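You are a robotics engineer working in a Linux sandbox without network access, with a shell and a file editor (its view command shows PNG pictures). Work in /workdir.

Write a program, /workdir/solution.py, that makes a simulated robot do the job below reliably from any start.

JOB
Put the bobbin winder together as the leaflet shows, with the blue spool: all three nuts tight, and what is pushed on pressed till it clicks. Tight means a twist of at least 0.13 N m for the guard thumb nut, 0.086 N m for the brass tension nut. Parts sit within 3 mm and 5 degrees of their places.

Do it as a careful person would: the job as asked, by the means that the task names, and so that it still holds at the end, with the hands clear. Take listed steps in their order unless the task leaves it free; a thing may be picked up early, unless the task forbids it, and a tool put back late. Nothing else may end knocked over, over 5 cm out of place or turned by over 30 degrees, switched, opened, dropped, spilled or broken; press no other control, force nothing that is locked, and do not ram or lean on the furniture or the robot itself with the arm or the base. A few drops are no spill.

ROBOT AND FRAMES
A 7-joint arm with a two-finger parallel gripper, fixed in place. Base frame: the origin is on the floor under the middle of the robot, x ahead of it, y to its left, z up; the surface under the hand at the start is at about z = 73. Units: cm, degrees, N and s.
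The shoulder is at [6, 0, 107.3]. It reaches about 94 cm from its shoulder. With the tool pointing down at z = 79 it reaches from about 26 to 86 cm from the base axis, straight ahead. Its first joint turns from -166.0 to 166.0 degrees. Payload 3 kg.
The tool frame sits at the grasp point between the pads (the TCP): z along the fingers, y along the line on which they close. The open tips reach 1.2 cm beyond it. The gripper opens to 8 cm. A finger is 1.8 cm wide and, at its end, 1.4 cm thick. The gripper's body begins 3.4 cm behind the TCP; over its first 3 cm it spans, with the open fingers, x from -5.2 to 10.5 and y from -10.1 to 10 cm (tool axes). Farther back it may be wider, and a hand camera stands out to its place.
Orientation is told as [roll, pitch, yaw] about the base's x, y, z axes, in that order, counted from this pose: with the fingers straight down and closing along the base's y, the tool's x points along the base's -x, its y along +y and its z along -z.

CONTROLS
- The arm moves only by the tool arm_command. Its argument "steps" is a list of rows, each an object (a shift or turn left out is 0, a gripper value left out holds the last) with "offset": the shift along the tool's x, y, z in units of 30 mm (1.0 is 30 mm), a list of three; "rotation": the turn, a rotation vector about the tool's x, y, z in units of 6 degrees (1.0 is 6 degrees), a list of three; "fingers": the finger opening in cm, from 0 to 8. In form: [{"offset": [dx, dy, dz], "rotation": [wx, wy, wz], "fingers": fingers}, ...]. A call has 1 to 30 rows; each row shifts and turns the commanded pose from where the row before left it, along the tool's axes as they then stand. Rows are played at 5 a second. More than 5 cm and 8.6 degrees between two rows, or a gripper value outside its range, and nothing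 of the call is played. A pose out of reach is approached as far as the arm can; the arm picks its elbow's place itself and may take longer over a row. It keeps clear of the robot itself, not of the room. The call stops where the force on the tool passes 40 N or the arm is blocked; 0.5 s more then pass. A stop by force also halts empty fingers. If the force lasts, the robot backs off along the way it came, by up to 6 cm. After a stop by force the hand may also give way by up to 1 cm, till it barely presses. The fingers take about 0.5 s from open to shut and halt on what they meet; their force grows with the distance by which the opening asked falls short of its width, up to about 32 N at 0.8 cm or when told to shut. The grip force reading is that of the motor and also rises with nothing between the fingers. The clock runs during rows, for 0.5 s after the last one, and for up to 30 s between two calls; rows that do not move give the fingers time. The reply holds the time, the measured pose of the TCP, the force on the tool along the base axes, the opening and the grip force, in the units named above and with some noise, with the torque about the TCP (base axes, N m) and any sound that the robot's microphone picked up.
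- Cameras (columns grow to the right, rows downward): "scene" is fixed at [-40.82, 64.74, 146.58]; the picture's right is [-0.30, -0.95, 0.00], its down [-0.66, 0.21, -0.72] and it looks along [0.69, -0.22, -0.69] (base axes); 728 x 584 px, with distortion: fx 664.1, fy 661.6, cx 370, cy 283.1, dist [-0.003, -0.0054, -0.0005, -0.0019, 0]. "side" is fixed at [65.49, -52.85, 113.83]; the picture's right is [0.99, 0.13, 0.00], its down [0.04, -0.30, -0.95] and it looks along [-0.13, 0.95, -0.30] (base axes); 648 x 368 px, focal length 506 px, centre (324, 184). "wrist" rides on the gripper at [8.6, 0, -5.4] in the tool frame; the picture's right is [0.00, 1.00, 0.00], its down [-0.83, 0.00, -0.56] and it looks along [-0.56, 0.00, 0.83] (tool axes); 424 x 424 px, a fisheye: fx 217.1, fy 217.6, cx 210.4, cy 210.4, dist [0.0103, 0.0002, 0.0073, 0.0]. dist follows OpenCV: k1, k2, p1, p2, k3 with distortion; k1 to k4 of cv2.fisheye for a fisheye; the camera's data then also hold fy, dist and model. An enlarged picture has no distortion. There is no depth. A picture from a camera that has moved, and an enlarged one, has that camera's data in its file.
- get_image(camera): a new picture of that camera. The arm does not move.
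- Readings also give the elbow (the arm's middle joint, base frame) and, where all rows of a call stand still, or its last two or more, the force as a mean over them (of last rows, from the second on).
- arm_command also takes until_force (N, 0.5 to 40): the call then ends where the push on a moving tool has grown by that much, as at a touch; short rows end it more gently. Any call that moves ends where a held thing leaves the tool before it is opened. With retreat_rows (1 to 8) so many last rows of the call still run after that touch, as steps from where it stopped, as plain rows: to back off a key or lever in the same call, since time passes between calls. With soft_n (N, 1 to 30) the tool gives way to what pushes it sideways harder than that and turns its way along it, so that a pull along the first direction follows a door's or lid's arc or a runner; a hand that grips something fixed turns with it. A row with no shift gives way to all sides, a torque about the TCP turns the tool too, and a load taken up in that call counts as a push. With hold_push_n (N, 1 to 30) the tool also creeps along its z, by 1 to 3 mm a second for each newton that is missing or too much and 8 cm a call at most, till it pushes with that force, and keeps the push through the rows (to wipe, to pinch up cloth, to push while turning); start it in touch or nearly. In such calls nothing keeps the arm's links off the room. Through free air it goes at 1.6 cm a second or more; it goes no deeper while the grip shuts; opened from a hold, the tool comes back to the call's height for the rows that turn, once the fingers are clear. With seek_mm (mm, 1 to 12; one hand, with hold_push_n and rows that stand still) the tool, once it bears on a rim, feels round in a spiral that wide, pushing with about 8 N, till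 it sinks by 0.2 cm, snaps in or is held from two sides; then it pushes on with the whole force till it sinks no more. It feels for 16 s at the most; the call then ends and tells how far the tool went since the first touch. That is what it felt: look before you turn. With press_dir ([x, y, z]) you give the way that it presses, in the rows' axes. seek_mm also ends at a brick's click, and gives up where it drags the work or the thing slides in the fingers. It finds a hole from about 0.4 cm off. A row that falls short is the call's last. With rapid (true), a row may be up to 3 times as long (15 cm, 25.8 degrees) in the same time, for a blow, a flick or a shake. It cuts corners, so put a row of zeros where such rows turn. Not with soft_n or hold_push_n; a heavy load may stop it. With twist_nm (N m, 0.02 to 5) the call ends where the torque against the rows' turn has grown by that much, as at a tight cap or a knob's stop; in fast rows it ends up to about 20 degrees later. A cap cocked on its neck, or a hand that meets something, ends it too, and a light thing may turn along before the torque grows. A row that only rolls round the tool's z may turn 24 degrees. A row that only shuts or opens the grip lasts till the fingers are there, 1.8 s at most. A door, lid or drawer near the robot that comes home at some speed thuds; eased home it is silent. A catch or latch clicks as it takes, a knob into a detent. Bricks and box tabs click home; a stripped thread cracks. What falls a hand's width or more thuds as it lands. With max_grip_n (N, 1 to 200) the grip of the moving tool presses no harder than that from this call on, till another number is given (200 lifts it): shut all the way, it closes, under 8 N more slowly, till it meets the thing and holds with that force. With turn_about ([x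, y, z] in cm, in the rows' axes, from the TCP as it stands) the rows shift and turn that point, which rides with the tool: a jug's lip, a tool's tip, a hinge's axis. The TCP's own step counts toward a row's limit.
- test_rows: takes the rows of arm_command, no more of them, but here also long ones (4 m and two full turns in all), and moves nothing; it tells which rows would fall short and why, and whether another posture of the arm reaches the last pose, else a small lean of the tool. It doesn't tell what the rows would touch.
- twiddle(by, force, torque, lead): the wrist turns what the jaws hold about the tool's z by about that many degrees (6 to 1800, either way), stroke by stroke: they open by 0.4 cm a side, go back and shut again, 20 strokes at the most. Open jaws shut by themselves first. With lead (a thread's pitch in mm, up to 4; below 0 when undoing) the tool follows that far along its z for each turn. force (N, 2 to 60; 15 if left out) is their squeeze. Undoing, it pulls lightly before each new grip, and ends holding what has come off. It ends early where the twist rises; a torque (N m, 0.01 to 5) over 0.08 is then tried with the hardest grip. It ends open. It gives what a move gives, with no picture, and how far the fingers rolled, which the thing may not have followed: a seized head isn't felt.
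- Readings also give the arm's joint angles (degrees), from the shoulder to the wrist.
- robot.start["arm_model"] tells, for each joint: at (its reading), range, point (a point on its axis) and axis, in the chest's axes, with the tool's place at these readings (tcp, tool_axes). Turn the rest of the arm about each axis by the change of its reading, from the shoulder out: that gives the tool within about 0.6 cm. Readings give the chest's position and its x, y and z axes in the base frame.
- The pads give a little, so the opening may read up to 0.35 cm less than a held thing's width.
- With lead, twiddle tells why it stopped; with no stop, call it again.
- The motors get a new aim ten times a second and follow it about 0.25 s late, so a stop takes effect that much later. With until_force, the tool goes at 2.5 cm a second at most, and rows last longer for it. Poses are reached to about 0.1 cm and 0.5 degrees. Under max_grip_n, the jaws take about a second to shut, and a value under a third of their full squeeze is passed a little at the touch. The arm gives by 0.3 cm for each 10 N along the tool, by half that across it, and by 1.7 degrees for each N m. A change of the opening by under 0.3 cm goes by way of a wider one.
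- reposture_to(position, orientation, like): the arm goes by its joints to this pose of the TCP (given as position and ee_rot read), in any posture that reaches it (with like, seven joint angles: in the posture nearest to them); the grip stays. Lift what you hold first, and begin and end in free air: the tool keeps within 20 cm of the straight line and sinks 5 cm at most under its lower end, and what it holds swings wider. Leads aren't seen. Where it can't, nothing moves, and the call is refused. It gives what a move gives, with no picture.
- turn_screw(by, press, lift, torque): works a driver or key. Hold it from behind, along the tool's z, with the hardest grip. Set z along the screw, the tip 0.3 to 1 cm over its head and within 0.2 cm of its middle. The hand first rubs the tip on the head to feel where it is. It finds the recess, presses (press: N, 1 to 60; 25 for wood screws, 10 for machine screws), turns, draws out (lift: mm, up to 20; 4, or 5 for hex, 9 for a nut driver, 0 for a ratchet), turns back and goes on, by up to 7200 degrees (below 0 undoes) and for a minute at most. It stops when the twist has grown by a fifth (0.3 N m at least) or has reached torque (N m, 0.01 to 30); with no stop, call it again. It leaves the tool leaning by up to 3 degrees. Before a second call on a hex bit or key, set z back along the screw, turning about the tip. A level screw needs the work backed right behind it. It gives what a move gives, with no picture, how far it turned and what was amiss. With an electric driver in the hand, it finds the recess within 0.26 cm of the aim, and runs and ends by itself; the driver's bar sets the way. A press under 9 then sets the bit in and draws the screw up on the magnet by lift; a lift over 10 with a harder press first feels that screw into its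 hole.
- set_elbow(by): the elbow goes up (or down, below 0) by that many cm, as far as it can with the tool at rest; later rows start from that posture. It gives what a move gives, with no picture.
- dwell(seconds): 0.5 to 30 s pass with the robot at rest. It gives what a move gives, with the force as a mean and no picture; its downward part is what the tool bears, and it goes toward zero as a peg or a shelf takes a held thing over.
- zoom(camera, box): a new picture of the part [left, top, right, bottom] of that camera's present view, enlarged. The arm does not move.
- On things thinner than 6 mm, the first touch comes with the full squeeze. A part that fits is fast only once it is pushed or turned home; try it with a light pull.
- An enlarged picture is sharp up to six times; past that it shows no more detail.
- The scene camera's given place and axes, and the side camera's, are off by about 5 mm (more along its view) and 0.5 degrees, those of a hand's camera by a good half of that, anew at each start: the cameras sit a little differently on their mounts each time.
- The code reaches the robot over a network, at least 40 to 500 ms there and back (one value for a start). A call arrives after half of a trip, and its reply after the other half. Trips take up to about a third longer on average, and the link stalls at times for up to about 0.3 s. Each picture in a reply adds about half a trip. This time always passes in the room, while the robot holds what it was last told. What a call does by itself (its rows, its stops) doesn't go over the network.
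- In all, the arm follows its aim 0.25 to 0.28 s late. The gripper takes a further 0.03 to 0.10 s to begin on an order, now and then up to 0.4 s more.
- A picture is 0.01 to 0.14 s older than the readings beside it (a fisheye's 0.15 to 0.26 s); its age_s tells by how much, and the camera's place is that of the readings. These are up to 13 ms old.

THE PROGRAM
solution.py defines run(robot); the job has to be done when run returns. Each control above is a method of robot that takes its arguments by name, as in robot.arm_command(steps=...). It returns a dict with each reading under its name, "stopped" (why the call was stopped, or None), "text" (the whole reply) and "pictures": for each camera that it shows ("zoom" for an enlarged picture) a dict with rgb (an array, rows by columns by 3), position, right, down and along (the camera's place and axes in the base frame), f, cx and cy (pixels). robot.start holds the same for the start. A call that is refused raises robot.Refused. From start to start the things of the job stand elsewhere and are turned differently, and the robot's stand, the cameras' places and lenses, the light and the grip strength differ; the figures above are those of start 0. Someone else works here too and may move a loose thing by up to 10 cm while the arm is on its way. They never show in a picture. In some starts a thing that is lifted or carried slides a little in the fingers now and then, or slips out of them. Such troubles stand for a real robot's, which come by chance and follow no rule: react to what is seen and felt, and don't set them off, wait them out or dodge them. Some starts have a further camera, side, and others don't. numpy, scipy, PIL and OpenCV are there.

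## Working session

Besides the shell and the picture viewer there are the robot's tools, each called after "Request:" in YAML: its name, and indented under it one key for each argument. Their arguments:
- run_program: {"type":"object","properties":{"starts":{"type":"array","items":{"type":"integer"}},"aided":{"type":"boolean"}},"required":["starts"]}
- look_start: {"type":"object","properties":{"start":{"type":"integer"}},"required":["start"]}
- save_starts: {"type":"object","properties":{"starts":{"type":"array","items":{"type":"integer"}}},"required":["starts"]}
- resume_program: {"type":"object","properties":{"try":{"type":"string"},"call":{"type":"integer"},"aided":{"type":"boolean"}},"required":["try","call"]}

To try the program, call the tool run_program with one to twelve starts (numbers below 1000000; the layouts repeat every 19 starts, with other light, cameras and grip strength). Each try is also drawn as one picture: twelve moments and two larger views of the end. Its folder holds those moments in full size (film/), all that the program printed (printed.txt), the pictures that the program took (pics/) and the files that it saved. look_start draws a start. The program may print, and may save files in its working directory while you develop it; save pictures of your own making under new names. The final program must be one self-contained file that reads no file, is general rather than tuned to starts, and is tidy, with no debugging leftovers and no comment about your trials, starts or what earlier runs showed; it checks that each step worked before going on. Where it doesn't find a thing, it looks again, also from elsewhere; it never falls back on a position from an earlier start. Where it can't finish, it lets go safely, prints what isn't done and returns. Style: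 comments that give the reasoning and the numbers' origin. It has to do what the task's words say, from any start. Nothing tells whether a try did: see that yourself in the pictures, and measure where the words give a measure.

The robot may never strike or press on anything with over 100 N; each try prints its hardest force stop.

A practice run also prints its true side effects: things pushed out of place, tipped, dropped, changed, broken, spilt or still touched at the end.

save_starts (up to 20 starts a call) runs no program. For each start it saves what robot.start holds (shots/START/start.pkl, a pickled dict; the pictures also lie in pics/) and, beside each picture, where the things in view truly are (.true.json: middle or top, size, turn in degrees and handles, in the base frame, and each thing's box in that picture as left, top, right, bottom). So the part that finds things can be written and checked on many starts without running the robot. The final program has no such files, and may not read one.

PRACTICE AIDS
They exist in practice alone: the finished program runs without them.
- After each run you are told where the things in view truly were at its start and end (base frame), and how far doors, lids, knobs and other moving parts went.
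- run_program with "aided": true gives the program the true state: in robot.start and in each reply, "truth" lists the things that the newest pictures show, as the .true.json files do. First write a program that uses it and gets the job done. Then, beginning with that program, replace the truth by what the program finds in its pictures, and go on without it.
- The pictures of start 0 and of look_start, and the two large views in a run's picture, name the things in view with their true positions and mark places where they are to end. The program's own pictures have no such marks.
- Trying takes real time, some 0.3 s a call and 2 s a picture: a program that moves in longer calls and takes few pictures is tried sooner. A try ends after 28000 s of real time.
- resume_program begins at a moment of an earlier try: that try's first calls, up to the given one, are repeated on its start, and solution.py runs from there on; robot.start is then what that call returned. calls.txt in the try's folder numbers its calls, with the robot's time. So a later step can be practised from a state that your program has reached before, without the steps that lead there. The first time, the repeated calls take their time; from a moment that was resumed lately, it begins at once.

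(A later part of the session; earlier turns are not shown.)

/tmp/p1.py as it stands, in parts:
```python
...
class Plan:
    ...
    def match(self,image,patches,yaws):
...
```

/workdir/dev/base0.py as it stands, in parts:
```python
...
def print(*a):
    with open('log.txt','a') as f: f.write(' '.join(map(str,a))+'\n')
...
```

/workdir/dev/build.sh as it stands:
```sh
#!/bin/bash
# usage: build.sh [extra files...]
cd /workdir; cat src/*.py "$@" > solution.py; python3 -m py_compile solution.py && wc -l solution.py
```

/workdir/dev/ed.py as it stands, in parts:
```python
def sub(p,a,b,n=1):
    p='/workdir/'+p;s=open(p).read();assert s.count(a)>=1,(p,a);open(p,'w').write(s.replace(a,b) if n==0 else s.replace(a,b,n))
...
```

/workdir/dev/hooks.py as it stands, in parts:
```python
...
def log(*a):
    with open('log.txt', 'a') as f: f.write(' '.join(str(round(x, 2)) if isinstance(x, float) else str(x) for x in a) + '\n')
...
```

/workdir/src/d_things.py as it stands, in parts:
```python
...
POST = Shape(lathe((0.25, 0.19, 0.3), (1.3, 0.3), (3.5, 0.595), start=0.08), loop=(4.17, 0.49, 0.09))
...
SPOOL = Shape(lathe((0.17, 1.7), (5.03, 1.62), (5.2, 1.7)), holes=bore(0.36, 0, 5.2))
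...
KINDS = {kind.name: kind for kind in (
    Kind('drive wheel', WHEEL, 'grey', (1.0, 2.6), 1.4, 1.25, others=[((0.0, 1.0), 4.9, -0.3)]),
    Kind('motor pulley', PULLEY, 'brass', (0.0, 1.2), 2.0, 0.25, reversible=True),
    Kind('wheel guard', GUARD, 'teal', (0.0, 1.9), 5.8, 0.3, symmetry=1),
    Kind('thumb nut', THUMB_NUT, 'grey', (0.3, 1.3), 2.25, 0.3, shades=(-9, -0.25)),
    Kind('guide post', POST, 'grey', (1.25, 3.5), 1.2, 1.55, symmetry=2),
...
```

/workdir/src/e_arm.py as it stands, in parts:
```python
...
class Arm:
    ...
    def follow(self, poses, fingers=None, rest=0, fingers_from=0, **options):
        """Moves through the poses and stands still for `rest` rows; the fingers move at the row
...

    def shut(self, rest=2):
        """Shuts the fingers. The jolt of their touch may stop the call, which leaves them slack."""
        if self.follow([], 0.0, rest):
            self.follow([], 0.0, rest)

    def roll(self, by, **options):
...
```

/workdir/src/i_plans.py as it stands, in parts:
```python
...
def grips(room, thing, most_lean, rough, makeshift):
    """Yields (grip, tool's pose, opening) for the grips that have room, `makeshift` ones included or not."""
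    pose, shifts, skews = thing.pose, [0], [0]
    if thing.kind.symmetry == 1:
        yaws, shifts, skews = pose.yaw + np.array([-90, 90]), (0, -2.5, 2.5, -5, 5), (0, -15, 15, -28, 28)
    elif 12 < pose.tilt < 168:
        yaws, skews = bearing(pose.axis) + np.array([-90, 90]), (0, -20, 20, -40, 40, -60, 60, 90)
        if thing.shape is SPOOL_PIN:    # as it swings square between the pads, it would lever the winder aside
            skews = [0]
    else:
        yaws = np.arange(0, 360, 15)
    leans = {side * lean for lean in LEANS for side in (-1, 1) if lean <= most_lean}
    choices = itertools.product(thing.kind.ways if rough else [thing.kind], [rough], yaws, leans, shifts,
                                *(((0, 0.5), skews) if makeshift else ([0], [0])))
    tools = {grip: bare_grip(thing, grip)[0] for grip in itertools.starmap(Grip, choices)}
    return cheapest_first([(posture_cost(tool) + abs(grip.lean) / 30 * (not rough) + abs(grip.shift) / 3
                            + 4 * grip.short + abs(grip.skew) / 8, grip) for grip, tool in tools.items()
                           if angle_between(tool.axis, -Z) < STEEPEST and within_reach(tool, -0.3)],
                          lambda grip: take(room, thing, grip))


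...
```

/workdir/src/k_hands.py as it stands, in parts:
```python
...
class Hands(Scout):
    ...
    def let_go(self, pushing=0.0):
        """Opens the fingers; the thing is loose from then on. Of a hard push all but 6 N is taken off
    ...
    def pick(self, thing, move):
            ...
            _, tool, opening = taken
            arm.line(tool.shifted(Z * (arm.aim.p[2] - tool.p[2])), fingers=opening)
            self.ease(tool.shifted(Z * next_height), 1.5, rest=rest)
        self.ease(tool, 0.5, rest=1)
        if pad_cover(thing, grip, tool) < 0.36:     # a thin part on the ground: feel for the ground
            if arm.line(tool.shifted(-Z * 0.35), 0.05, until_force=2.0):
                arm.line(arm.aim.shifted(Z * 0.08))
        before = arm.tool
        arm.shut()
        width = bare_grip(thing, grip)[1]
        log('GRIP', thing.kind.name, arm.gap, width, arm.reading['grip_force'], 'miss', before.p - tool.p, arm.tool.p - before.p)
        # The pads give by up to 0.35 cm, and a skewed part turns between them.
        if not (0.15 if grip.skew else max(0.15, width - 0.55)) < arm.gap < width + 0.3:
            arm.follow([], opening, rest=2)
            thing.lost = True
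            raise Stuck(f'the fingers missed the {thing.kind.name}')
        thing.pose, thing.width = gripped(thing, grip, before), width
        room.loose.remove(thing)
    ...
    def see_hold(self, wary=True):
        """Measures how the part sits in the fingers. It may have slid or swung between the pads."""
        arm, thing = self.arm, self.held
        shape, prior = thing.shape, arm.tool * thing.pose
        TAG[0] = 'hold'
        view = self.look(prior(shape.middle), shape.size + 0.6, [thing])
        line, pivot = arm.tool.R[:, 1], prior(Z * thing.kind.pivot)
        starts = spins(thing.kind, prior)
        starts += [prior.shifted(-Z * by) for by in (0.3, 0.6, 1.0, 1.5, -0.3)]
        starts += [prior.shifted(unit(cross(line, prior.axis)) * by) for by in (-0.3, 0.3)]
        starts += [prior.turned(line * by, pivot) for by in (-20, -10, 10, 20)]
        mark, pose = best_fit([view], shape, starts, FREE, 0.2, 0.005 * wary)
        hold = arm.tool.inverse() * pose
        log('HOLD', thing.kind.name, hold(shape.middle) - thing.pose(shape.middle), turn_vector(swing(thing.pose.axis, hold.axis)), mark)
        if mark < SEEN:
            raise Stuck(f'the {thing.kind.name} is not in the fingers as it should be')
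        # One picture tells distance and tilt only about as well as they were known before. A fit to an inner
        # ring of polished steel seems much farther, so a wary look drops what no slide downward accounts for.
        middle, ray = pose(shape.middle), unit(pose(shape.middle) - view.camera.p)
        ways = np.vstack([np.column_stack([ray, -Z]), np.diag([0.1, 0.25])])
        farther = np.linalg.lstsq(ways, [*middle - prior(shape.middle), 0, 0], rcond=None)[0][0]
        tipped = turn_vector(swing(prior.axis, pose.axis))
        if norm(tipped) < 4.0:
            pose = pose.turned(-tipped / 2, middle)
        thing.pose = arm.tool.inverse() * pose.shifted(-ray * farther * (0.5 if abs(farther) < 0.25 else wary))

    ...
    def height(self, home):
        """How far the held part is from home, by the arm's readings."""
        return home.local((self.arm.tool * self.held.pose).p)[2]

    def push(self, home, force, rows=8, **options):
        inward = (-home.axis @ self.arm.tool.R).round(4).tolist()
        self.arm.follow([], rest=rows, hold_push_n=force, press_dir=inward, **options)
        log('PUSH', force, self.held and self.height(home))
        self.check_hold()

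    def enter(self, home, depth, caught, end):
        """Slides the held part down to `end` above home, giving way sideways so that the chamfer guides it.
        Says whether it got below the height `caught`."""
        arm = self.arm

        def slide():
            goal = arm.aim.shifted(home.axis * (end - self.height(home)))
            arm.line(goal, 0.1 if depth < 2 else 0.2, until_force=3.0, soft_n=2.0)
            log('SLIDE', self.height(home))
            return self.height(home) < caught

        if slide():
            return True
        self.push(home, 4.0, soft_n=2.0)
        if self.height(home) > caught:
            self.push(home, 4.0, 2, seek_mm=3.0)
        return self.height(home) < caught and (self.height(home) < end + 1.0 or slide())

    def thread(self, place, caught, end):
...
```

```bash
cd /workdir; f=runs/033_start149/log.txt; n=$(grep -n "GRIP blue spool 3.33" $f | head -1 | cut -d: -f1); sed -n "$n,$((n+52))p" $f | grep -E "t=" | cut -c1-215; echo; python3 - <<'EOF'
import glob,re
for f in sorted(glob.glob('runs/0[123]*/log.txt')):
    L=open(f).read().split('\n')
    for i,l in enumerate(L):
        m=re.match(r'MOVE (.*?) \[.*? r ([\d.]+) .*\((True|False), \S+, (-?\d+), (\S+), (\S+), (-?\d+)\)',l)
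        if m and (m[7]!='0' or m[6]!='0'):
            out=[]
            for k in L[i+1:i+60]:
                if k.startswith('MOVE'): break
                if k.startswith('GRIP'): out.append(re.sub(r'GRIP \D+','',k.split(' miss')[0]))
                if k.startswith('STUCK'): out.append(k[6:50])
            print(f[5:-8],m[1],'r',m[2],'lean',m[4],'short',m[6],'skew',m[7],out)
EOF
```

```text
   #801 t=1316 mv {'steps': 4, 'until_force': 15.0}  [12.36, 46.51, 79.51] [0.2, 7.3, 119.6] F [-0.6, 0.6, 0.1] gap 3.21 22.1 
   #803 t=1320 mv {'steps': 17}  [29.51, 55.69, 92.33] [0.7, 7.2, 126.3] F [-3.2, -0.1, 0.3] gap 3.21 21.4 ['mean force: [-2.91, -0.58, -0.14]']
   #805 t=1322 mv {'steps': 5, 'until_force': 6.0}  [30.07, 55.26, 92.57] [0.1, 7.8, 126.3] F [-0.9, -0.1, 2.8] gap 3.21 22.0 ['mean force: [-1.05, 0.35, 2.52]']
   #809 t=1326 mv {'steps': 12}  [29.93, 55.41, 92.61] [0.4, 7.6, 126.4] F [-0.2, 0.2, 4.6] gap 3.21 22.0 ['mean force: [-0.49, -0.28, 4.29]']
   #811 t=1328 mv {'steps': 5, 'until_force': 6.0}  [29.93, 55.4, 92.6] [0.4, 7.5, 126.4] F [-0.4, -0.3, 6.7] gap 3.21 22.5 ['mean force: [-0.04, 0.08, 5.96]']
   #815 t=1331 mv {'steps': 12}  [29.92, 55.39, 92.6] [0.4, 7.2, 126.4] F [0.0, -0.4, 10.2] gap 3.21 21.8 ['mean force: [-0.09, 0.11, 9.27]']
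   #817 t=1333 mv {'steps': 5, 'until_force': 6.0}  [29.92, 55.42, 92.59] [0.3, 7.2, 126.4] F [1.0, 0.0, 11.2] gap 3.21 22.2 ['mean force: [0.36, -0.07, 10.8]']
   #820 t=1335 mv {'steps': 3}  [29.92, 55.42, 92.58] [0.3, 7.2, 126.4] F [0.4, -0.2, 11.2] gap 3.21 21.6 ['mean force: [0.3, 0.19, 10.9]']
   #822 t=1340 mv {'steps': 20}  [38.08, 59.09, 79.02] [0.6, 7.8, 76.3] F [-0.1, -0.5, 2.8] gap 3.32 21.6 ['mean force: [0.25, 0.84, 2.1]']
   #823 t=1340 mv {'steps': 1}  [38.21, 59.42, 79.03] [0.4, 7.2, 76.3] F [-1.4, -0.2, 3.8] gap 3.32 22.6 
   #824 t=1341 mv {'steps': 4, 'until_force': 2.5}  [38.21, 59.42, 79.03] [0.4, 7.2, 76.3] F [-0.2, 0.2, 0.8] gap 3.31 21.9 ["stopped in row 2: the force on the tool changed by as much as was asked; the commanded po
   #825 t=1342 mv {'steps': 2} f=4.31 [38.21, 59.44, 79.03] [0.4, 7.2, 76.3] F [0.0, 0.4, -0.7] gap 4.3 0.0 ['mean force: [0.05, -0.02, 0.16]']
   #826 t=1345 mv {'steps': 3, 'until_force': 6.0}  [38.13, 59.35, 83.04] [0.4, 7.2, 76.3] F [0.3, 0.5, -0.5] gap 4.3 0.1 
   #827 t=1349 mv {'steps': 17} f=8.00 [30.28, 42.22, 91.64] [-0.1, -0.2, 60.6] F [-0.3, -0.3, 0.6] gap 8.01 0.1 ['mean force: [-0.25, -0.28, -0.09]']
   #829 t=1352 mv {'steps': 14} f=8.00 [32.92, 50.7, 95.91] [0.1, 0.0, 61.4] F [0.2, 0.1, 0.4] gap 8.01 0.1 ['mean force: [-0.03, 0.08, 0.25]']
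   #831 t=1358 mv {'steps': 24} f=8.00 [39.96, 58.94, 97.91] [0.3, 20.1, 161.6] F [0.4, 0.0, 0.2] gap 8.01 0.0 ['mean force: [0.1, 0.1, 0.0]']
   #833 t=1363 mv {'steps': 18} f=8.00 [34.42, 50.94, 89.56] [-0.1, -12.1, 120.7] F [-0.3, 0.4, -1.0] gap 8.01 0.0 ['mean force: [-0.19, 0.09, -0.09]']
   #835 t=1370 mv {'steps': 24} f=8.00 [41.73, 45.74, 92.69] [0.2, 25.0, 28.4] F [-0.4, -1.2, 0.6] gap 8.01 0.0 ['mean force: [-0.08, -0.08, -0.08]']

020_start1 guide post r 47.16 lean 0 short 0 skew 90 ['the guide post lies otherwise than it seemed']
020_start1 guide post r 47.1 lean 15 short 0.5 skew 90 ['4.57 4.59 40.4']
020_start1 blue spool r 59.51 lean -15 short 0 skew -20 ['3.22 4.97 40.5']
020_start10 drive wheel r 48.38 lean 0 short 0 skew 20 ['4.91 4.97 45.0']
020_start11 wheel guard r 87.13 lean -35 short 0 skew -15 ['6.04 6.38 32.9', 'injected drop', 'there is no way to take the wheel guard as i']
020_start6 motor pulley r 68.55 lean -45 short 0 skew -60 ['1.9 2.05 43.2', 'the motor pulley cannot be brought to its pl']
020_start6 motor pulley r 68.42 lean -35 short 0.5 skew -60 ['1.88 2.08 43.0', 'the motor pulley cannot be brought to its pl']
020_start6 wheel guard r 67.15 lean 0 short 0.5 skew 0 ['the wheel guard lies otherwise than it seeme']
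020_start9 guide post r 64.28 lean -53 short 0.5 skew 60 ['0.0 4.07 33.2', 'the fingers missed the guide post']
023_start11 wheel guard r 87.17 lean -35 short 0 skew -15 ['6.08 6.38 32.8', 'the wheel guard cannot be brought to its pla']
023_start11 thumb nut r 77.2 lean 0 short 0 skew -20 ['2.07 2.18 32.7', 'injected drop']
023_start11 guide post r 84.7 lean 25 short 0.5 skew 60 ['1.07 4.12 32.7', 'the guide post cannot be brought to its plac']
023_start11 spool pin r 64.63 lean 0 short 0 skew -20 ['0.49 3.61 32.9', 'the spool pin cannot be brought to its place']
023_start13 motor pulley r 64.06 lean 0 short 0 skew 20 ['2.07 2.29 21.3']
023_start13 tension disc r 54.61 lean 0 short 0.5 skew 0 ['0.0 2.6 17.3', 'the fingers missed the tension disc', 'there is no way to take the tension disc as ', 'there is no way to take the tension disc as ']
023_start23 guide post r 52.83 lean -15 short 0.5 skew 40 ['1.08 3.23 23.1']
023_start23 tension disc r 56.2 lean 0 short 0.5 skew 0 ['2.48 2.6 23.1']
023_start34 guide post r 69.13 lean -45 short 0 skew -40 ['the guide post lies otherwise than it seemed']
023_start34 guide post r 67.77 lean -35 short 0 skew 60 ['0.0 4.09 32.7', 'the fingers missed the guide post']
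023_start34 guide post r 67.93 lean 0 short 0 skew 40 ['1.06 3.24 41.7', 'the guide post cannot be brought to its plac']
023_start34 spool pin r 67.92 lean 0 short 0 skew -40 ['0.0 6.08 29.0', 'the fingers missed the spool pin']
023_start34 spool pin r 65.75 lean 0 short 0 skew -40 ['0.01 6.08 33.0', 'the fingers missed the spool pin']
023_start34 spool pin r 66.01 lean 0 short 0 skew -40 ['0.01 6.09 28.8', 'the fingers missed the spool pin']
023_start35 drive wheel r 64.91 lean 0 short 0 skew -20 ['5.0 4.97 20.8']
023_start35 wheel guard r 68.04 lean 0 short 0 skew 28 ['6.59 7.31 20.6']
023_start6 spool pin r 80.43 lean -15 short 0.5 skew -60 ['the spool pin is not where it was', 'there is no way to take the spool pin as it ', 'there is no way to take the spool pin as it ', 'there is no way to take the spool pin as it ', 'there is no way to take the spool pin as it ']
024_start106 wheel guard r 87.15 lean -35 short 0 skew -15 ['5.77 6.38 32.7']
024_start106 guide post r 84.39 lean -35 short 0 skew 60 ['the guide post lies otherwise than it seemed']
024_start106 guide post r 84.66 lean -35 short 0 skew -60 ['the guide post lies otherwise than it seemed']
024_start106 guide post r 84.53 lean 25 short 0.5 skew 60 ['1.06 4.12 32.8', 'the guide post cannot be brought to its plac']
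025_start110 guide post r 65.8 lean -53 short 0.5 skew 60 ['the guide post lies otherwise than it seemed']
025_start110 guide post r 65.48 lean 7 short 0.5 skew 90 ['4.63 4.58 22.1', 'the guide post cannot be brought to its plac']
025_start110 guide post r 57.69 lean 0 short 0 skew -20 ['1.09 2.05 22.1']
025_start110 felt pad r 74.01 lean 0 short 0.5 skew 0 ['3.77 4.0 21.9']
025_start111 spring r 51.43 lean -15 short 0.5 skew 0 ['the spring lies otherwise than it seemed to']
025_start111 spring r 51.37 lean -15 short 0.5 skew -20 ['0.01 1.73 18.5', 'the fingers missed the spring']
025_start111 spring r 51.44 lean 0 short 0 skew 20 ['the spring is not where it was']
025_start111 spring r 51.14 lean -15 short 0.5 skew -20 ['the spring lies otherwise than it seemed to']
025_start111 spring r 51.02 lean -15 short 0.5 skew 40 ['the spring lies otherwise than it seemed to']
025_start111 spring r 50.97 lean -15 short 0.5 skew 20 ['the spring lies otherwise than it seemed to', 'there is no way to take the spring as it lie']
025_start111 spring r 50.21 lean -7 short 0.5 skew 0 ['the spring is not where it was']
025_start111 spring r 51.23 lean -15 short 0.5 skew 0 ['the spring lies otherwise than it seemed to']
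025_start111 spring r 51.05 lean -15 short 0 skew 20 ['the spring lies otherwise than it seemed to']
025_start111 spring r 50.98 lean -15 short 0.5 skew 20 ['0.01 1.84 19.0', 'the fingers missed the spring']
025_start111 spring r 50.78 lean -15 short 0.5 skew 40 ['the spring lies otherwise than it seemed to']
025_start111 spring r 50.77 lean -15 short 0.5 skew 20 ['the spring lies otherwise than it seemed to']
025_start111 spring r 50.85 lean -15 short 0.5 skew 40 ['the spring lies otherwise than it seemed to']
025_start111 spring r 50.83 lean -15 short 0.5 skew -60 ['the spring lies otherwise than it seemed to']
025_start111 spring r 50.66 lean -15 short 0.5 skew 20 ['0.0 1.72 18.5', 'the fingers missed the spring']
025_start113 tension disc r 57.97 lean 0 short 0.5 skew 0 ['the tension disc lies otherwise than it seem', 'there is no way to take the tension disc as ']
025_start113 tension disc r 57.42 lean 7 short 0.5 skew 0 ['the tension disc lies otherwise than it seem']
025_start113 tension disc r 60.75 lean 0 short 0 skew -60 ['the tension disc lies otherwise than it seem']
025_start113 spool pin r 60.8 lean -15 short 0.5 skew 0 ['the spool pin is not where it was']
025_start113 spool pin r 60.86 lean -25 short 0.5 skew 0 ['the spool pin is not where it was']
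025_start113 spool pin r 60.73 lean -25 short 0.5 skew 0 ['the spool pin is not where it was']
025_start113 spool pin r 60.99 lean -15 short 0.5 skew 0 ['the spool pin is not where it was']
025_start113 spool pin r 60.79 lean -15 short 0.5 skew 0 ['the spool pin is not where it was']
025_start114 drive wheel r 64.31 lean 0 short 0 skew -20 ['4.94 5.0 30.9']
025_start115 speed knob r 51.15 lean 0 short 0 skew -40 ['the speed knob lies otherwise than it seemed']
025_start115 speed knob r 51.52 lean -7 short 0.5 skew -40 ['the speed knob lies otherwise than it seemed']
025_start115 speed knob r 51.53 lean 15 short 0 skew 60 ['the speed knob lies otherwise than it seemed']
025_start115 speed knob r 50.5 lean 0 short 0 skew -60 ['the speed knob lies otherwise than it seemed']
025_start115 speed knob r 52.3 lean -7 short 0 skew -60 ['1.79 2.86 29.5']
025_start115 speed knob r 58.96 lean 7 short 0 skew 20 ['the speed knob lies otherwise than it seemed']
025_start115 speed knob r 59.94 lean 0 short 0.5 skew 0 ['2.49 2.76 30.2']
028_start134 guide post r 38.01 lean -35 short 0 skew -60 ['1.1 4.11 30.0']
029_start5 tension disc r 63.45 lean -7 short 0.5 skew 0 ['0.0 2.6 23.7', 'the fingers missed the tension disc']
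030_start5 tension disc r 63.62 lean -15 short 0.5 skew 0 ['2.31 2.6 29.7']
031_start142 tension disc r 58.24 lean 0 short 0.5 skew 0 ['2.33 2.6 20.5', 'the tension disc cannot be brought to its pl']
031_start142 tension disc r 60.29 lean -7 short 0.5 skew 0 ['2.35 2.6 20.6']
033_start144 wheel guard r 87.16 lean -35 short 0 skew -15 ['5.75 6.38 43.8']
033_start144 guide post r 84.7 lean 25 short 0.5 skew 60 ['0.0 4.13 32.7', 'the fingers missed the guide post']
```

```bash
cd /workdir; cat > /tmp/e.py <<'EOF'
exec(open('/workdir/dev/ed.py').read())
sub('src/i_plans.py','''            skews = [0]
    else:''','''            skews = [0]
        if thing.shape is POST:         # at 60 degrees it is squeezed out lengthwise rather than swung square
            skews = [skew for skew in skews if abs(skew) != 60]
    else:''')
sub('src/e_arm.py','''    def shut(self, rest=2):
        """Shuts the fingers. The jolt of their touch may stop the call, which leaves them slack."""
        if self.follow([], 0.0, rest):
            self.follow([], 0.0, rest)
''','''    def shut(self, rest=2, **options):
        """Shuts the fingers. The jolt of their touch may stop the call, which leaves them slack."""
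        if self.follow([], 0.0, rest, **options):
            self.follow([], 0.0, rest)

    def shut_slowly(self):
        """The fingers are slow under a limit of less than 8 N; 200 N lifts the limit again."""
        self.shut(8, max_grip_n=4.0)
        self.shut(max_grip_n=200.0)
''')
sub('src/k_hands.py','''        arm.shut()
        width = bare_grip''','''        if grip.skew:       # the part has to swing round, and fast fingers would flick it away
            arm.shut_slowly()
        else:
            arm.shut()
        width = bare_grip''')
sub('src/k_hands.py','''for by in (0.3, 0.6, 1.0, 1.5, -0.3)]''','''for by in (-0.3, 0.3, 0.6, 1.0, 1.5, 2.0, 2.5) if by < max(shape.size, 2.0)]''')
sub('src/l_job.py','''            self.push(home, 4.0, soft_n=2.0)
        self.let_go(''','''            self.push(home, 4.0, soft_n=2.0)
        if thing.shape is SPOOL and 0.18 < self.height(home) < 0.6:     # a knock may have levered its pin up
            self.push(home, 13.0, soft_n=2.0)
            self.push(home, 4.0, soft_n=2.0)
        self.let_go(''')
EOF
python3 /tmp/e.py; python3 dev/final.py; dev/build.sh dev/hooks.py; python3 - <<'EOF'
exec(open('/workdir/dev/rooms.py').read())
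print({k:round(v.shape.size,2) for k,v in KINDS.items()})
EOF
grep -h -A40 "STEP 14" runs/03[13]*/log.txt | grep "^SLIDE" | tr '\n' ' '
```

```text
2682 lines
[]
2767 solution.py
{'drive wheel': 3.13, 'motor pulley': 1.17, 'wheel guard': 7.0, 'thumb nut': 1.28, 'guide post': 2.41, 'speed knob': 1.63, 'bobbin': 1.37, 'tension disc': 1.3, 'spring': 0.99, 'brass nut': 1.45, 'spool pin': 4.68, 'felt pad': 2.01, 'blue spool': 3.11, 'spool cap': 1.79, 'green spool': 3.11}
SLIDE 0.04 SLIDE 0.04 SLIDE 0.01 SLIDE 3.17 SLIDE 1.07 SLIDE 0.04 SLIDE -0.02 SLIDE 0.02 SLIDE 0.09 SLIDE 0.0 SLIDE 0.01 SLIDE 0.02 SLIDE 0.04 SLIDE -0.01 SLIDE 0.01 SLIDE 0.01 
```

Request:
run_program:
  starts: [144,163,182]

```text
start 144: the program ran to its end; ended at 2852 s after 976 calls; force stops 0; side effects: none; picture: runs/034_start144/film.png
truly, at the start (base frame, cm): bobbin winder body middle [60.1, 44.0, 77.1], turned 121.0 degrees; drive wheel middle [59.7, 18.1, 74.9], turned 13.0 degrees; wheel guard middle [89.2, 26.0, 74.7], turned 81.0 degrees; tension disc middle [35.6, 46.2, 74.8], turned -45.0 degrees; tension disc middle [31.3, 50.4, 74.8], turned -45.0 degrees; tension spring middle [24.5, 48.9, 73.7], turned -46.0 degrees; felt pad middle [35.2, 60.0, 74.8], turned -45.0 degrees; tall blue spool middle [41.0, 36.0, 75.6], turned 23.0 degrees; motor pulley middle [44.7, 31.7, 73.6], turned 93.0 degrees; guard thumb nut middle [74.7, 34.6, 73.6], turned 108.0 degrees; guard thumb nut middle [53.0, 24.8, 73.6], turned 53.0 degrees; empty bobbin middle [93.8, -0.6, 73.5], turned 91.0 degrees; speed knob middle [74.2, 15.4, 74.7], turned 103.0 degrees; thread guide post middle [90.5, 13.2, 74.4], turned 30.0 degrees; brass tension nut middle [23.0, 63.9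, 74.4], turned 120.0 degrees; spool pin middle [41.6, 53.6, 78.6], turned -45.0 degrees
truly, at the end (base frame, cm): bobbin winder body middle [60.0, 44.0, 77.1], turned 121.0 degrees; drive wheel middle [54.4, 47.7, 79.3], turned 43.0 degrees; wheel guard middle [54.9, 46.9, 78.1], turned 121.0 degrees; tension disc middle [35.6, 46.2, 74.8], turned -45.0 degrees; tension disc middle [31.3, 50.4, 74.8], turned -45.0 degrees; tension spring middle [24.5, 48.9, 73.7], turned -46.0 degrees; felt pad middle [35.2, 60.0, 74.8], turned -45.0 degrees; tall blue spool middle [40.9, 35.9, 75.6], turned 24.0 degrees; motor pulley middle [56.2, 44.6, 78.0], turned -129.0 degrees; guard thumb nut middle [57.5, 42.5, 79.7], turned 38.0 degrees; guard thumb nut middle [52.3, 51.3, 79.7], turned 51.0 degrees; empty bobbin middle [93.8, -0.6, 73.5], turned 91.0 degrees; speed knob middle [74.2, 15.5, 74.7], turned 104.0 degrees; thread guide post middle [40.4, 40.8, 73.6], turned 180.0 degrees; brass tension nut middle [23.0, 63.9, 74.4], turned 120.0 degrees; spool pin middle [41.6, 53.6, 78.6], turned -45.0 degrees
An attempt at the wheel guard failed: the wheel guard cannot be brought to its place as it is held.
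An attempt at the wheel guard failed: there is no way to take the wheel guard as it lies.
An attempt at the wheel guard failed: there is no way to take the wheel guard as it lies.
An attempt at the wheel guard failed: there is no way to take the wheel guard as it lies.
An attempt at the guide post failed: the guide post cannot be brought to its place as it is held.
An attempt at the guide post failed: the guide post cannot be brought to its place as it is held.
An attempt at the guide post failed: there is no way to take the guide post as it lies.
An attempt at the guide post failed: there is no way to take the guide post as it lies.
An attempt at the guide post failed: there is no way to take the guide post as it lies.
An attempt at the guide post failed: there is no way to take the guide post as it lies.
An attempt at the guide post failed: there is no way to take the guide post as it lies.
An attempt at the guide post failed: there is no way to take the guide post as it lies.
An attempt at the guide post failed: there is no way to take the guide post as it lies.
An attempt at the guide post failed: there is no way to take the guide post as it lies.
An attempt at the guide post failed: there is no way to take the guide post as it lies.
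An attempt at the guide post failed: there is no way to take the guide post as it lies.
An attempt at the guide post failed: there is no way to take the guide post as it lies.
An attempt at the guide post failed: there is no way to take the guide post as it lies.
An attempt at the guide post failed: there is no way to take the guide post as it lies.
An attempt at the guide post failed: there is no way to take the guide post as it lies.
An attempt at the guide post failed: there is no way to take the guide post as it lies.
An attempt at the guide post failed: there is no way to take the guide post as it lies.
An attempt at the guide post failed: there is no way to take the guide post as it lies.
An attempt at the guide post failed: there is no way to take the guide post as it lies.
Stopped because there is no way to take the guide post as it lies. Not fitted: guide post, speed knob, bobbin, tension disc, tension disc, spring, brass nut, spool pin, felt pad, blue spool, spool cap.

start 163: the program ran to its end; ended at 1612 s after 923 calls; force stops 0; side effects: none; picture: runs/034_start163/film.png
truly, at the start (base frame, cm): bobbin winder body middle [60.1, 44.0, 77.1], turned 121.0 degrees; drive wheel middle [59.7, 18.1, 74.9], turned 13.0 degrees; wheel guard middle [89.2, 26.0, 74.7], turned 81.0 degrees; tension disc middle [35.6, 46.2, 74.8], turned -45.0 degrees; tension disc middle [31.3, 50.4, 74.8], turned -45.0 degrees; tension spring middle [24.5, 48.9, 73.7], turned -46.0 degrees; felt pad middle [35.2, 60.0, 74.8], turned -45.0 degrees; tall blue spool middle [41.0, 36.0, 75.6], turned 23.0 degrees; motor pulley middle [44.7, 31.7, 73.6], turned 93.0 degrees; guard thumb nut middle [74.7, 34.6, 73.6], turned 108.0 degrees; guard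 thumb nut middle [53.0, 24.8, 73.6], turned 53.0 degrees; empty bobbin middle [93.8, -0.6, 73.5], turned 91.0 degrees; speed knob middle [74.2, 15.4, 74.7], turned 103.0 degrees; thread guide post middle [90.5, 13.2, 74.4], turned 30.0 degrees; brass tension nut middle [23.0, 63.9, 74.4], turned 120.0 degrees; spool pin middle [41.6, 53.6, 78.6], turned -45.0 degrees
truly, at the end (base frame, cm): bobbin winder body middle [60.0, 44.1, 77.1], turned 121.0 degrees; drive wheel middle [54.3, 47.8, 79.3], turned 44.0 degrees; wheel guard middle [54.9, 46.9, 78.2], turned 121.0 degrees; tension disc middle [66.7, 41.1, 78.2], turned -83.0 degrees; tension disc middle [66.6, 41.1, 78.6], turned -104.0 degrees; tension spring middle [66.7, 41.2, 79.5], turned -15.0 degrees; felt pad middle [61.7, 35.4, 79.7], turned -75.0 degrees; tall blue spool middle [61.8, 35.4, 82.5], turned 8.0 degrees; motor pulley middle [56.1, 44.7, 78.0], turned -129.0 degrees; guard thumb nut middle [57.4, 42.6, 79.8], turned 31.0 degrees; guard thumb nut middle [52.2, 51.3, 79.8], turned 94.0 degrees; empty bobbin middle [54.3, 47.8, 80.6], turned 44.0 degrees; speed knob middle [59.7, 52.7, 78.3], turned 134.0 degrees; thread guide post middle [63.6, 46.8, 79.7], turned -60.0 degrees; brass tension nut middle [66.6, 41.1, 80.8], turned 47.0 degrees; spool pin middle [61.8, 35.3, 81.9], turned -75.0 degrees
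An attempt at the wheel guard failed: the wheel guard cannot be brought to its place as it is held.
An attempt at the wheel guard failed: the wheel guard slipped out.
An attempt at the wheel guard failed: the wheel guard is not where it was.
An attempt at the wheel guard failed: the wheel guard cannot be brought to its place as it is held.
An attempt at the guide post failed: the guide post cannot be brought to its place as it is held.
The bobbin winder is put together.

start 182: the program ran to its end; ended at 2096 s after 965 calls; force stops 0; side effects: none; picture: runs/034_start182/film.png
truly, at the start (base frame, cm): bobbin winder body middle [60.1, 44.0, 77.1], turned 121.0 degrees; drive wheel middle [59.7, 18.1, 74.9], turned 13.0 degrees; wheel guard middle [89.2, 26.0, 74.7], turned 81.0 degrees; tension disc middle [35.6, 46.2, 74.8], turned -45.0 degrees; tension disc middle [31.3, 50.4, 74.8], turned -45.0 degrees; tension spring middle [24.5, 48.9, 73.7], turned -46.0 degrees; felt pad middle [35.2, 60.0, 74.8], turned -45.0 degrees; tall blue spool middle [41.0, 36.0, 75.6], turned 23.0 degrees; motor pulley middle [44.7, 31.7, 73.6], turned 93.0 degrees; guard thumb nut middle [74.7, 34.6, 73.6], turned 108.0 degrees; guard thumb nut middle [53.0, 24.8, 73.6], turned 53.0 degrees; empty bobbin middle [93.8, -0.6, 73.5], turned 91.0 degrees; speed knob middle [74.2, 15.4, 74.7], turned 103.0 degrees; thread guide post middle [90.5, 13.2, 74.4], turned 30.0 degrees; brass tension nut middle [23.0, 63.9, 74.4], turned 120.0 degrees; spool pin middle [41.6, 53.6, 78.6], turned -45.0 degrees
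truly, at the end (base frame, cm): bobbin winder body middle [60.0, 44.0, 77.1], turned 121.0 degrees; drive wheel middle [54.4, 47.7, 79.3], turned 39.0 degrees; wheel guard middle [54.8, 46.9, 78.1], turned 120.0 degrees; tension disc middle [66.6, 41.0, 78.2], turned -84.0 degrees; tension disc middle [66.6, 41.0, 78.6], turned -64.0 degrees; tension spring middle [66.7, 41.0, 79.5], turned -7.0 degrees; felt pad middle [61.7, 35.2, 79.7], turned -75.0 degrees; tall blue spool middle [61.8, 35.2, 82.5], turned 8.0 degrees; guard thumb nut middle [57.4, 42.5, 79.7], turned 31.0 degrees; guard thumb nut middle [52.2, 51.2, 79.7], turned 48.0 degrees; empty bobbin middle [54.4, 47.7, 80.6], turned 46.0 degrees; speed knob middle [59.8, 52.6, 78.3], turned 134.0 degrees; thread guide post middle [63.6, 46.7, 79.7], turned 119.0 degrees; brass tension nut middle [66.7, 41.0, 80.8], turned 52.0 degrees; spool pin middle [61.8, 35.2, 81.9], turned 138.0 degrees; spool cap middle [61.9, 35.2, 85.9], turned 98.0 degrees
An attempt at the wheel guard failed: the wheel guard cannot be brought to its place as it is held.
An attempt at the spring failed: the spring slipped out.
An attempt at the spool pin failed: the hand did not get through (stopped in row 3: the force on the tool changed by as much as was asked; the commanded pose now lies on the row's line, as far along as the tool got).
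The bobbin winder is put together.
```

```bash
cd /workdir; f=runs/034_start144/log.txt; n=$(grep -n "STEP 2" $f | cut -d: -f1); sed -n "$n,\$p" $f | grep -E "^(STEP|MOVE|GRIP|STUCK|NOTE|THREAD)|test False" | cut -c1-220 | awk '/test False/{c++; if(c<4)print; next}{if(c>3)print "  ..",c,"tests false"; c=0; print}' | head -70; for s in 163 182; do f=runs/034_start$s/log.txt; n=$(grep -n "STEP 2" $f | cut -d: -f1); echo == $s; sed -n "$n,\$p" $f | grep -E "^(STEP [236]|MOVE|GRIP|STUCK|NOTE [^c]|THREAD)|test False" | grep -E "guard|post|test|STUCK|NOTE|STEP"| cut -c1-220 | awk '/test False/{c++; if(c<4)print; next}{if(c>3)print "  ..",c,"tests false"; c=0; print}' | head -36; done
```

```text
STEP 2 wheel guard call 141 t 286.8 cpu 52.9
MOVE wheel guard [89.2  26.   73.91] tilt 0.2 yaw 81.3 r 87.17 (0.0, 1.9) (True, np.float64(-8.699055710541657), -35, -5, 0, -15) [60.79 24.23 73.15] tilt 0.2 yaw 36.5
GRIP wheel guard 5.81 6.38 43.3 miss [-0.07 -0.01 -0.  ] [0.03 0.01 0.02]
   #156 test False [56.5  21.2  74.78]
STUCK the wheel guard cannot be brought to its place as it is held
   #158 test False [56.62 21.04 74.78]
STUCK there is no way to take the wheel guard as it lies
STUCK there is no way to take the wheel guard as it lies
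NOTE nudge wheel guard [73.79 10.08 74.84] tilt 19.1 yaw 128.3 from [81.63  8.41 75.23] tilt 180.0 yaw -104.5 by [-3.87  1.    0.  ]
STUCK there is no way to take the wheel guard as it lies
MOVE wheel guard [72.32  9.49 73.89] tilt 0.2 yaw 125.8 r 66.99 (0.0, 1.9) (False, np.float64(215.75438993529696), 0, 0, 0, 0) None
GRIP wheel guard 5.73 5.8 44.0 miss [-0.11  0.05  0.05] [0.   0.01 0.  ]
STEP 3 thumb nut call 238 t 583.4 cpu 358.18
MOVE thumb nut [74.68 34.63 73.12] tilt 0.1 yaw 89.7 r 76.91 (0.3, 1.3) (False, np.int64(225), 0, 0, 0, 0) None
GRIP thumb nut 1.96 2.25 44.2 miss [ 0.05 -0.09  0.04] [0. 0. 0.]
STEP 4 thumb nut call 324 t 711.2 cpu 358.91
MOVE thumb nut [53.03 24.86 73.15] tilt 0.5 yaw 90.4 r 53.2 (0.3, 1.3) (False, np.int64(165), 0, 0, 0, 0) None
GRIP thumb nut 1.99 2.25 43.7 miss [ 0.03 -0.01 -0.03] [0.   0.   0.01]
STEP 5 guide post call 409 t 837.5 cpu 359.58
MOVE guide post [89.34 15.26 74.54] tilt 90.8 yaw 30.4 r 84.72 (1.25, 3.5) (True, np.float64(30.88500552567986), 25, 0, 0, 90) [75.85  9.67 74.56] tilt 90.8 yaw -68.1
GRIP guide post 4.58 4.58 40.4 miss [ 0.06  0.06 -0.06] [0.   0.   0.01]
STUCK the guide post cannot be brought to its place as it is held
MOVE guide post [75.94  9.76 74.52] tilt 90.2 yaw -68.6 r 70.62 (1.25, 3.5) (False, np.float64(-248.55777516281117), -53, 0, 0, 0) [63.69 46.78 77.37] tilt 0.0 yaw 120.5
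GRIP guide post 1.01 1.2 44.1 miss [-0.03 -0.05 -0.08] [0.01 0.01 0.1 ]
   #453 test False [63.27 45.97 85.56]
NOTE unwind [-12.0, 47.2, 19.6, 115.2, 1.3, -14.5, -25.9]
THREAD the arm could not go on (row 1 steps farther than a row can; nothing moved)
   #457 test False [63.27 45.97 80.09]
THREAD the guide post cannot be brought to its place as it is held
   #458 test False [63.27 45.97 80.09]
THREAD the guide post cannot be brought to its place as it is held
STUCK the guide post cannot be brought to its place as it is held
   #460 test False [49.61 38.5  75.59]
   #461 test False [49.55 38.55 75.59]
   #462 test False [49.66 38.43 75.59]
  .. 7 tests false
NOTE unwind [109.1, 79.5, -75.8, 114.1, 85.9, 72.9, 105.5]
STUCK there is no way to take the guide post as it lies
NOTE nudge guide post [48.77 36.59 73.72] tilt 89.6 yaw -19.4 from [51.28 36.34 74.49] tilt 180.0 yaw -134.5 by [-2.85  2.8   0.  ]
STUCK there is no way to take the guide post as it lies
NOTE nudge guide post [45.73 39.07 73.73] tilt 89.9 yaw 136.8 from [49.35 39.03 74.49] tilt 180.0 yaw -119.5 by [-3.48  1.97  0.  ]
STUCK there is no way to take the guide post as it lies
NOTE nudge guide post [43.06 41.15 73.74] tilt 90.5 yaw -42.2 from [41.98 43.77 74.47] tilt 180.0 yaw -119.5 by [ 3.48 -1.97  0.  ]
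STUCK there is no way to take the guide post as it lies
NOTE nudge guide post [46.39 39.31 73.71] tilt 90.6 yaw 149.7 from [45.01 42.17 74.44] tilt 180.0 yaw -119.5 by [ 3.48 -1.97  0.  ]
STUCK there is no way to take the guide post as it lies
NOTE nudge guide post [49.21 37.69 73.71] tilt 89.9 yaw 150.3 from [49.48 43.48 74.74] tilt 155.0 yaw 15.5 by [ 1.07 -3.85  0.  ]
STUCK there is no way to take the guide post as it lies
NOTE nudge guide post [49.64 35.86 73.74] tilt 90.6 yaw -45.9 from [53.6  35.69 74.73] tilt 155.0 yaw -119.5 by [-3.48  1.97  0.  ]
STUCK there is no way to take the guide post as it lies
NOTE nudge guide post [47.35 37.32 73.69] tilt 89.2 yaw 144.1 from [45.91 39.4  74.46] tilt 180.0 yaw -104.5 by [ 3.87 -1.    0.  ]
STUCK there is no way to take the guide post as it lies
NOTE nudge guide post [51.19 35.99 73.68] tilt 89.3 yaw -14.5 from [50.37 41.92 74.46] tilt 180.0 yaw 30.5 by [ 3.55 -6.03  0.  ]
STUCK there is no way to take the guide post as it lies
NOTE nudge guide post [50.62 33.49 73.71] tilt 90.0 yaw 96.1 from [56.68 31.68 74.46] tilt 180.0 yaw -119.5 by [-3.48  1.97  0.  ]
STUCK there is no way to take the guide post as it lies
NOTE nudge guide post [49.34 32.46 73.67] tilt 88.8 yaw 139.9 from [53.63 33.45 74.46] tilt 180.0 yaw -119.5 by [-3.48  1.97  0.  ]
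STUCK there is no way to take the guide post as it lies
NOTE nudge guide post [46.88 33.81 73.72] tilt 89.9 yaw -28.9 from [50.6  35.17 74.48] tilt 180.0 yaw -119.5 by [-3.48  1.97  0.  ]
STUCK there is no way to take the guide post as it lies
NOTE nudge guide post [44.09 35.38 73.68] tilt 90.1 yaw -28.5 from [47.52 36.1  74.44] tilt 180.0 yaw -134.5 by [-2.85  2.8   0.  ]
STUCK there is no way to take the guide post as it lies
NOTE nudge guide post [42.58 36.68 73.75] tilt 89.9 yaw -177.8 from [45.13 36.37 74.77] tilt 155.0 yaw -134.5 by [-2.85  2.8   0.  ]
STUCK there is no way to take the guide post as it lies
STUCK there is no way to take the guide post as it lies
STUCK there is no way to take the guide post as it lies
STUCK there is no way to take the guide post as it lies
STUCK there is no way to take the guide post as it lies
== 163
STEP 2 wheel guard call 140 t 286.3 cpu 53.22
MOVE wheel guard [89.26 26.02 73.79] tilt 0.4 yaw 81.4 r 87.23 (0.0, 1.9) (True, np.float64(-8.605557611368994), -35, -5, 0, -15) [60.9  23.78 73.06] tilt 0.4 yaw 35.0
GRIP wheel guard 6.0 6.38 29.0 miss [0.03 0.08 0.07] [ 0.01  0.   -0.02]
   #155 test False [56.65 20.86 74.74]
STUCK the wheel guard cannot be brought to its place as it is held
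   #157 test False [56.72 20.76 74.73]
MOVE wheel guard [17.93 69.38 73.41] tilt 4.0 yaw 6.6 r 70.4 (0.0, 1.9) (False, np.float64(-83.39657200635395), 0, 0, 0, 0) None
GRIP wheel guard 5.78 5.8 29.0 miss [ 0.04 -0.05 -0.04] [0.01 0.   0.  ]
THREAD the wheel guard slipped out
STUCK the wheel guard slipped out
MOVE wheel guard [18.05 71.61 72.94] tilt 0.2 yaw 12.3 r 72.62 (0.0, 1.9) (False, np.float64(-77.73338220049072), 0, 0, 0, 0) None
STUCK the wheel guard is not where it was
MOVE wheel guard [23.8  78.89 72.99] tilt 0.0 yaw 14.5 r 80.87 (0.0, 1.9) (False, np.float64(-75.46493826301153), -7, -2.5, 0, 0) None
GRIP wheel guard 5.78 5.8 28.9 miss [-0.06 -0.06 -0.1 ] [-0.01  0.   -0.02]
THREAD the wheel guard sits otherwise in the fingers than it should
THREAD the wheel guard cannot be brought to its place as it is held
THREAD the wheel guard cannot be brought to its place as it is held
STUCK the wheel guard cannot be brought to its place as it is held
MOVE wheel guard [50.97 33.69 72.98] tilt 0.1 yaw -42.3 r 56.19 (0.0, 1.9) (False, np.float64(-132.32912147493715), 0, -2.5, 0, 0) None
GRIP wheel guard 5.74 5.8 28.9 miss [-0.04  0.15 -0.03] [ 0.02 -0.02 -0.01]
STEP 3 thumb nut call 281 t 579.2 cpu 70.7
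MOVE guide post [89.37 15.28 74.44] tilt 90.8 yaw 30.6 r 84.76 (1.25, 3.5) (True, np.float64(30.608600977175293), 25, 0, 0, 90) [78.73  9.14 74.46] tilt 90.8 yaw -68.3
GRIP guide post 4.59 4.58 28.0 miss [-0.09 -0.02 -0.04] [ 0.01 -0.01  0.  ]
STUCK the guide post cannot be brought to its place as it is held
MOVE guide post [78.85  9.14 74.39] tilt 90.1 yaw -68.8 r 73.42 (1.25, 3.5) (False, np.float64(-248.79842818416034), -53, 0, 0, 0) [63.67 46.77 77.26] tilt 0.0 yaw 120.2
GRIP guide post 1.08 1.2 29.1 miss [-0.06 -0.16 -0.03] [ 0.    0.05 -0.01]
MOVE guide post [63.67 46.76 77.36] tilt 0.0 yaw 30.6 r 74.24 (1.25, 3.5) (False, np.int64(180), 0, 0, 0, 0) None
GRIP guide post 1.13 1.2 29.1 miss [-0.15  0.06  0.07] [ 0.11 -0.01 -0.01]
NOTE post off by -0.76
STEP 6 speed knob call 548 t 1031.5 cpu 88.31
== 182
STEP 2 wheel guard call 146 t 384.6 cpu 69.88
MOVE wheel guard [89.15 25.89 73.85] tilt 0.1 yaw 81.2 r 87.09 (0.0, 1.9) (True, np.float64(-8.782143638117233), -35, -5, 0, -15) [61.08 24.08 73.07] tilt 0.1 yaw 34.8
GRIP wheel guard 5.88 6.38 29.2 miss [-0.02  0.01 -0.08] [0. 0. 0.]
   #161 test False [56.75 21.17 74.65]
STUCK the wheel guard cannot be brought to its place as it is held
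   #163 test False [56.97 20.87 74.63]
MOVE wheel guard [17.69 69.86 73.04] tilt 0.1 yaw 12.1 r 70.83 (0.0, 1.9) (False, np.float64(-77.91408773388139), 0, 0, 0, 0) None
GRIP wheel guard 5.76 5.8 29.1 miss [-0.07 -0.02 -0.01] [0.01 0.05 0.03]
STEP 3 thumb nut call 208 t 535.8 cpu 77.41
MOVE guide post [89.27 15.21 74.48] tilt 90.6 yaw 30.7 r 84.65 (1.25, 3.5) (True, np.float64(30.652801689449156), 25, 0, 0, 90) [76.11  9.49 74.49] tilt 90.6 yaw -67.8
GRIP guide post 4.61 4.58 27.8 miss [-0.05 -0.09 -0.04] [ 0.03 -0.01  0.01]
MOVE guide post [76.04  9.33 74.45] tilt 89.4 yaw -68.9 r 70.66 (1.25, 3.5) (False, np.float64(-248.91103381425023), -53, 0, 0, 0) [63.61 46.68 77.31] tilt 0.0 yaw 120.6
GRIP guide post 1.09 1.2 29.0 miss [-0.04  0.05  0.05] [ 0.   0.  -0.1]
MOVE guide post [63.57 46.67 77.41] tilt 0.0 yaw 30.7 r 74.11 (1.25, 3.5) (False, np.int64(180), 0, 0, 0, 0) None
GRIP guide post 1.15 1.2 29.1 miss [ 0.03 -0.02 -0.05] [ 0.01 -0.01  0.01]
NOTE post off by -4.95
NOTE post off by -1.84
STEP 6 speed knob call 485 t 1121.4 cpu 93.52
STUCK the spring slipped out
STUCK the hand did not get through (stopped in row 3: the force on the tool changed by as much as was asked; the commanded pose now lies on the row's line, as far along as the tool got)
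```

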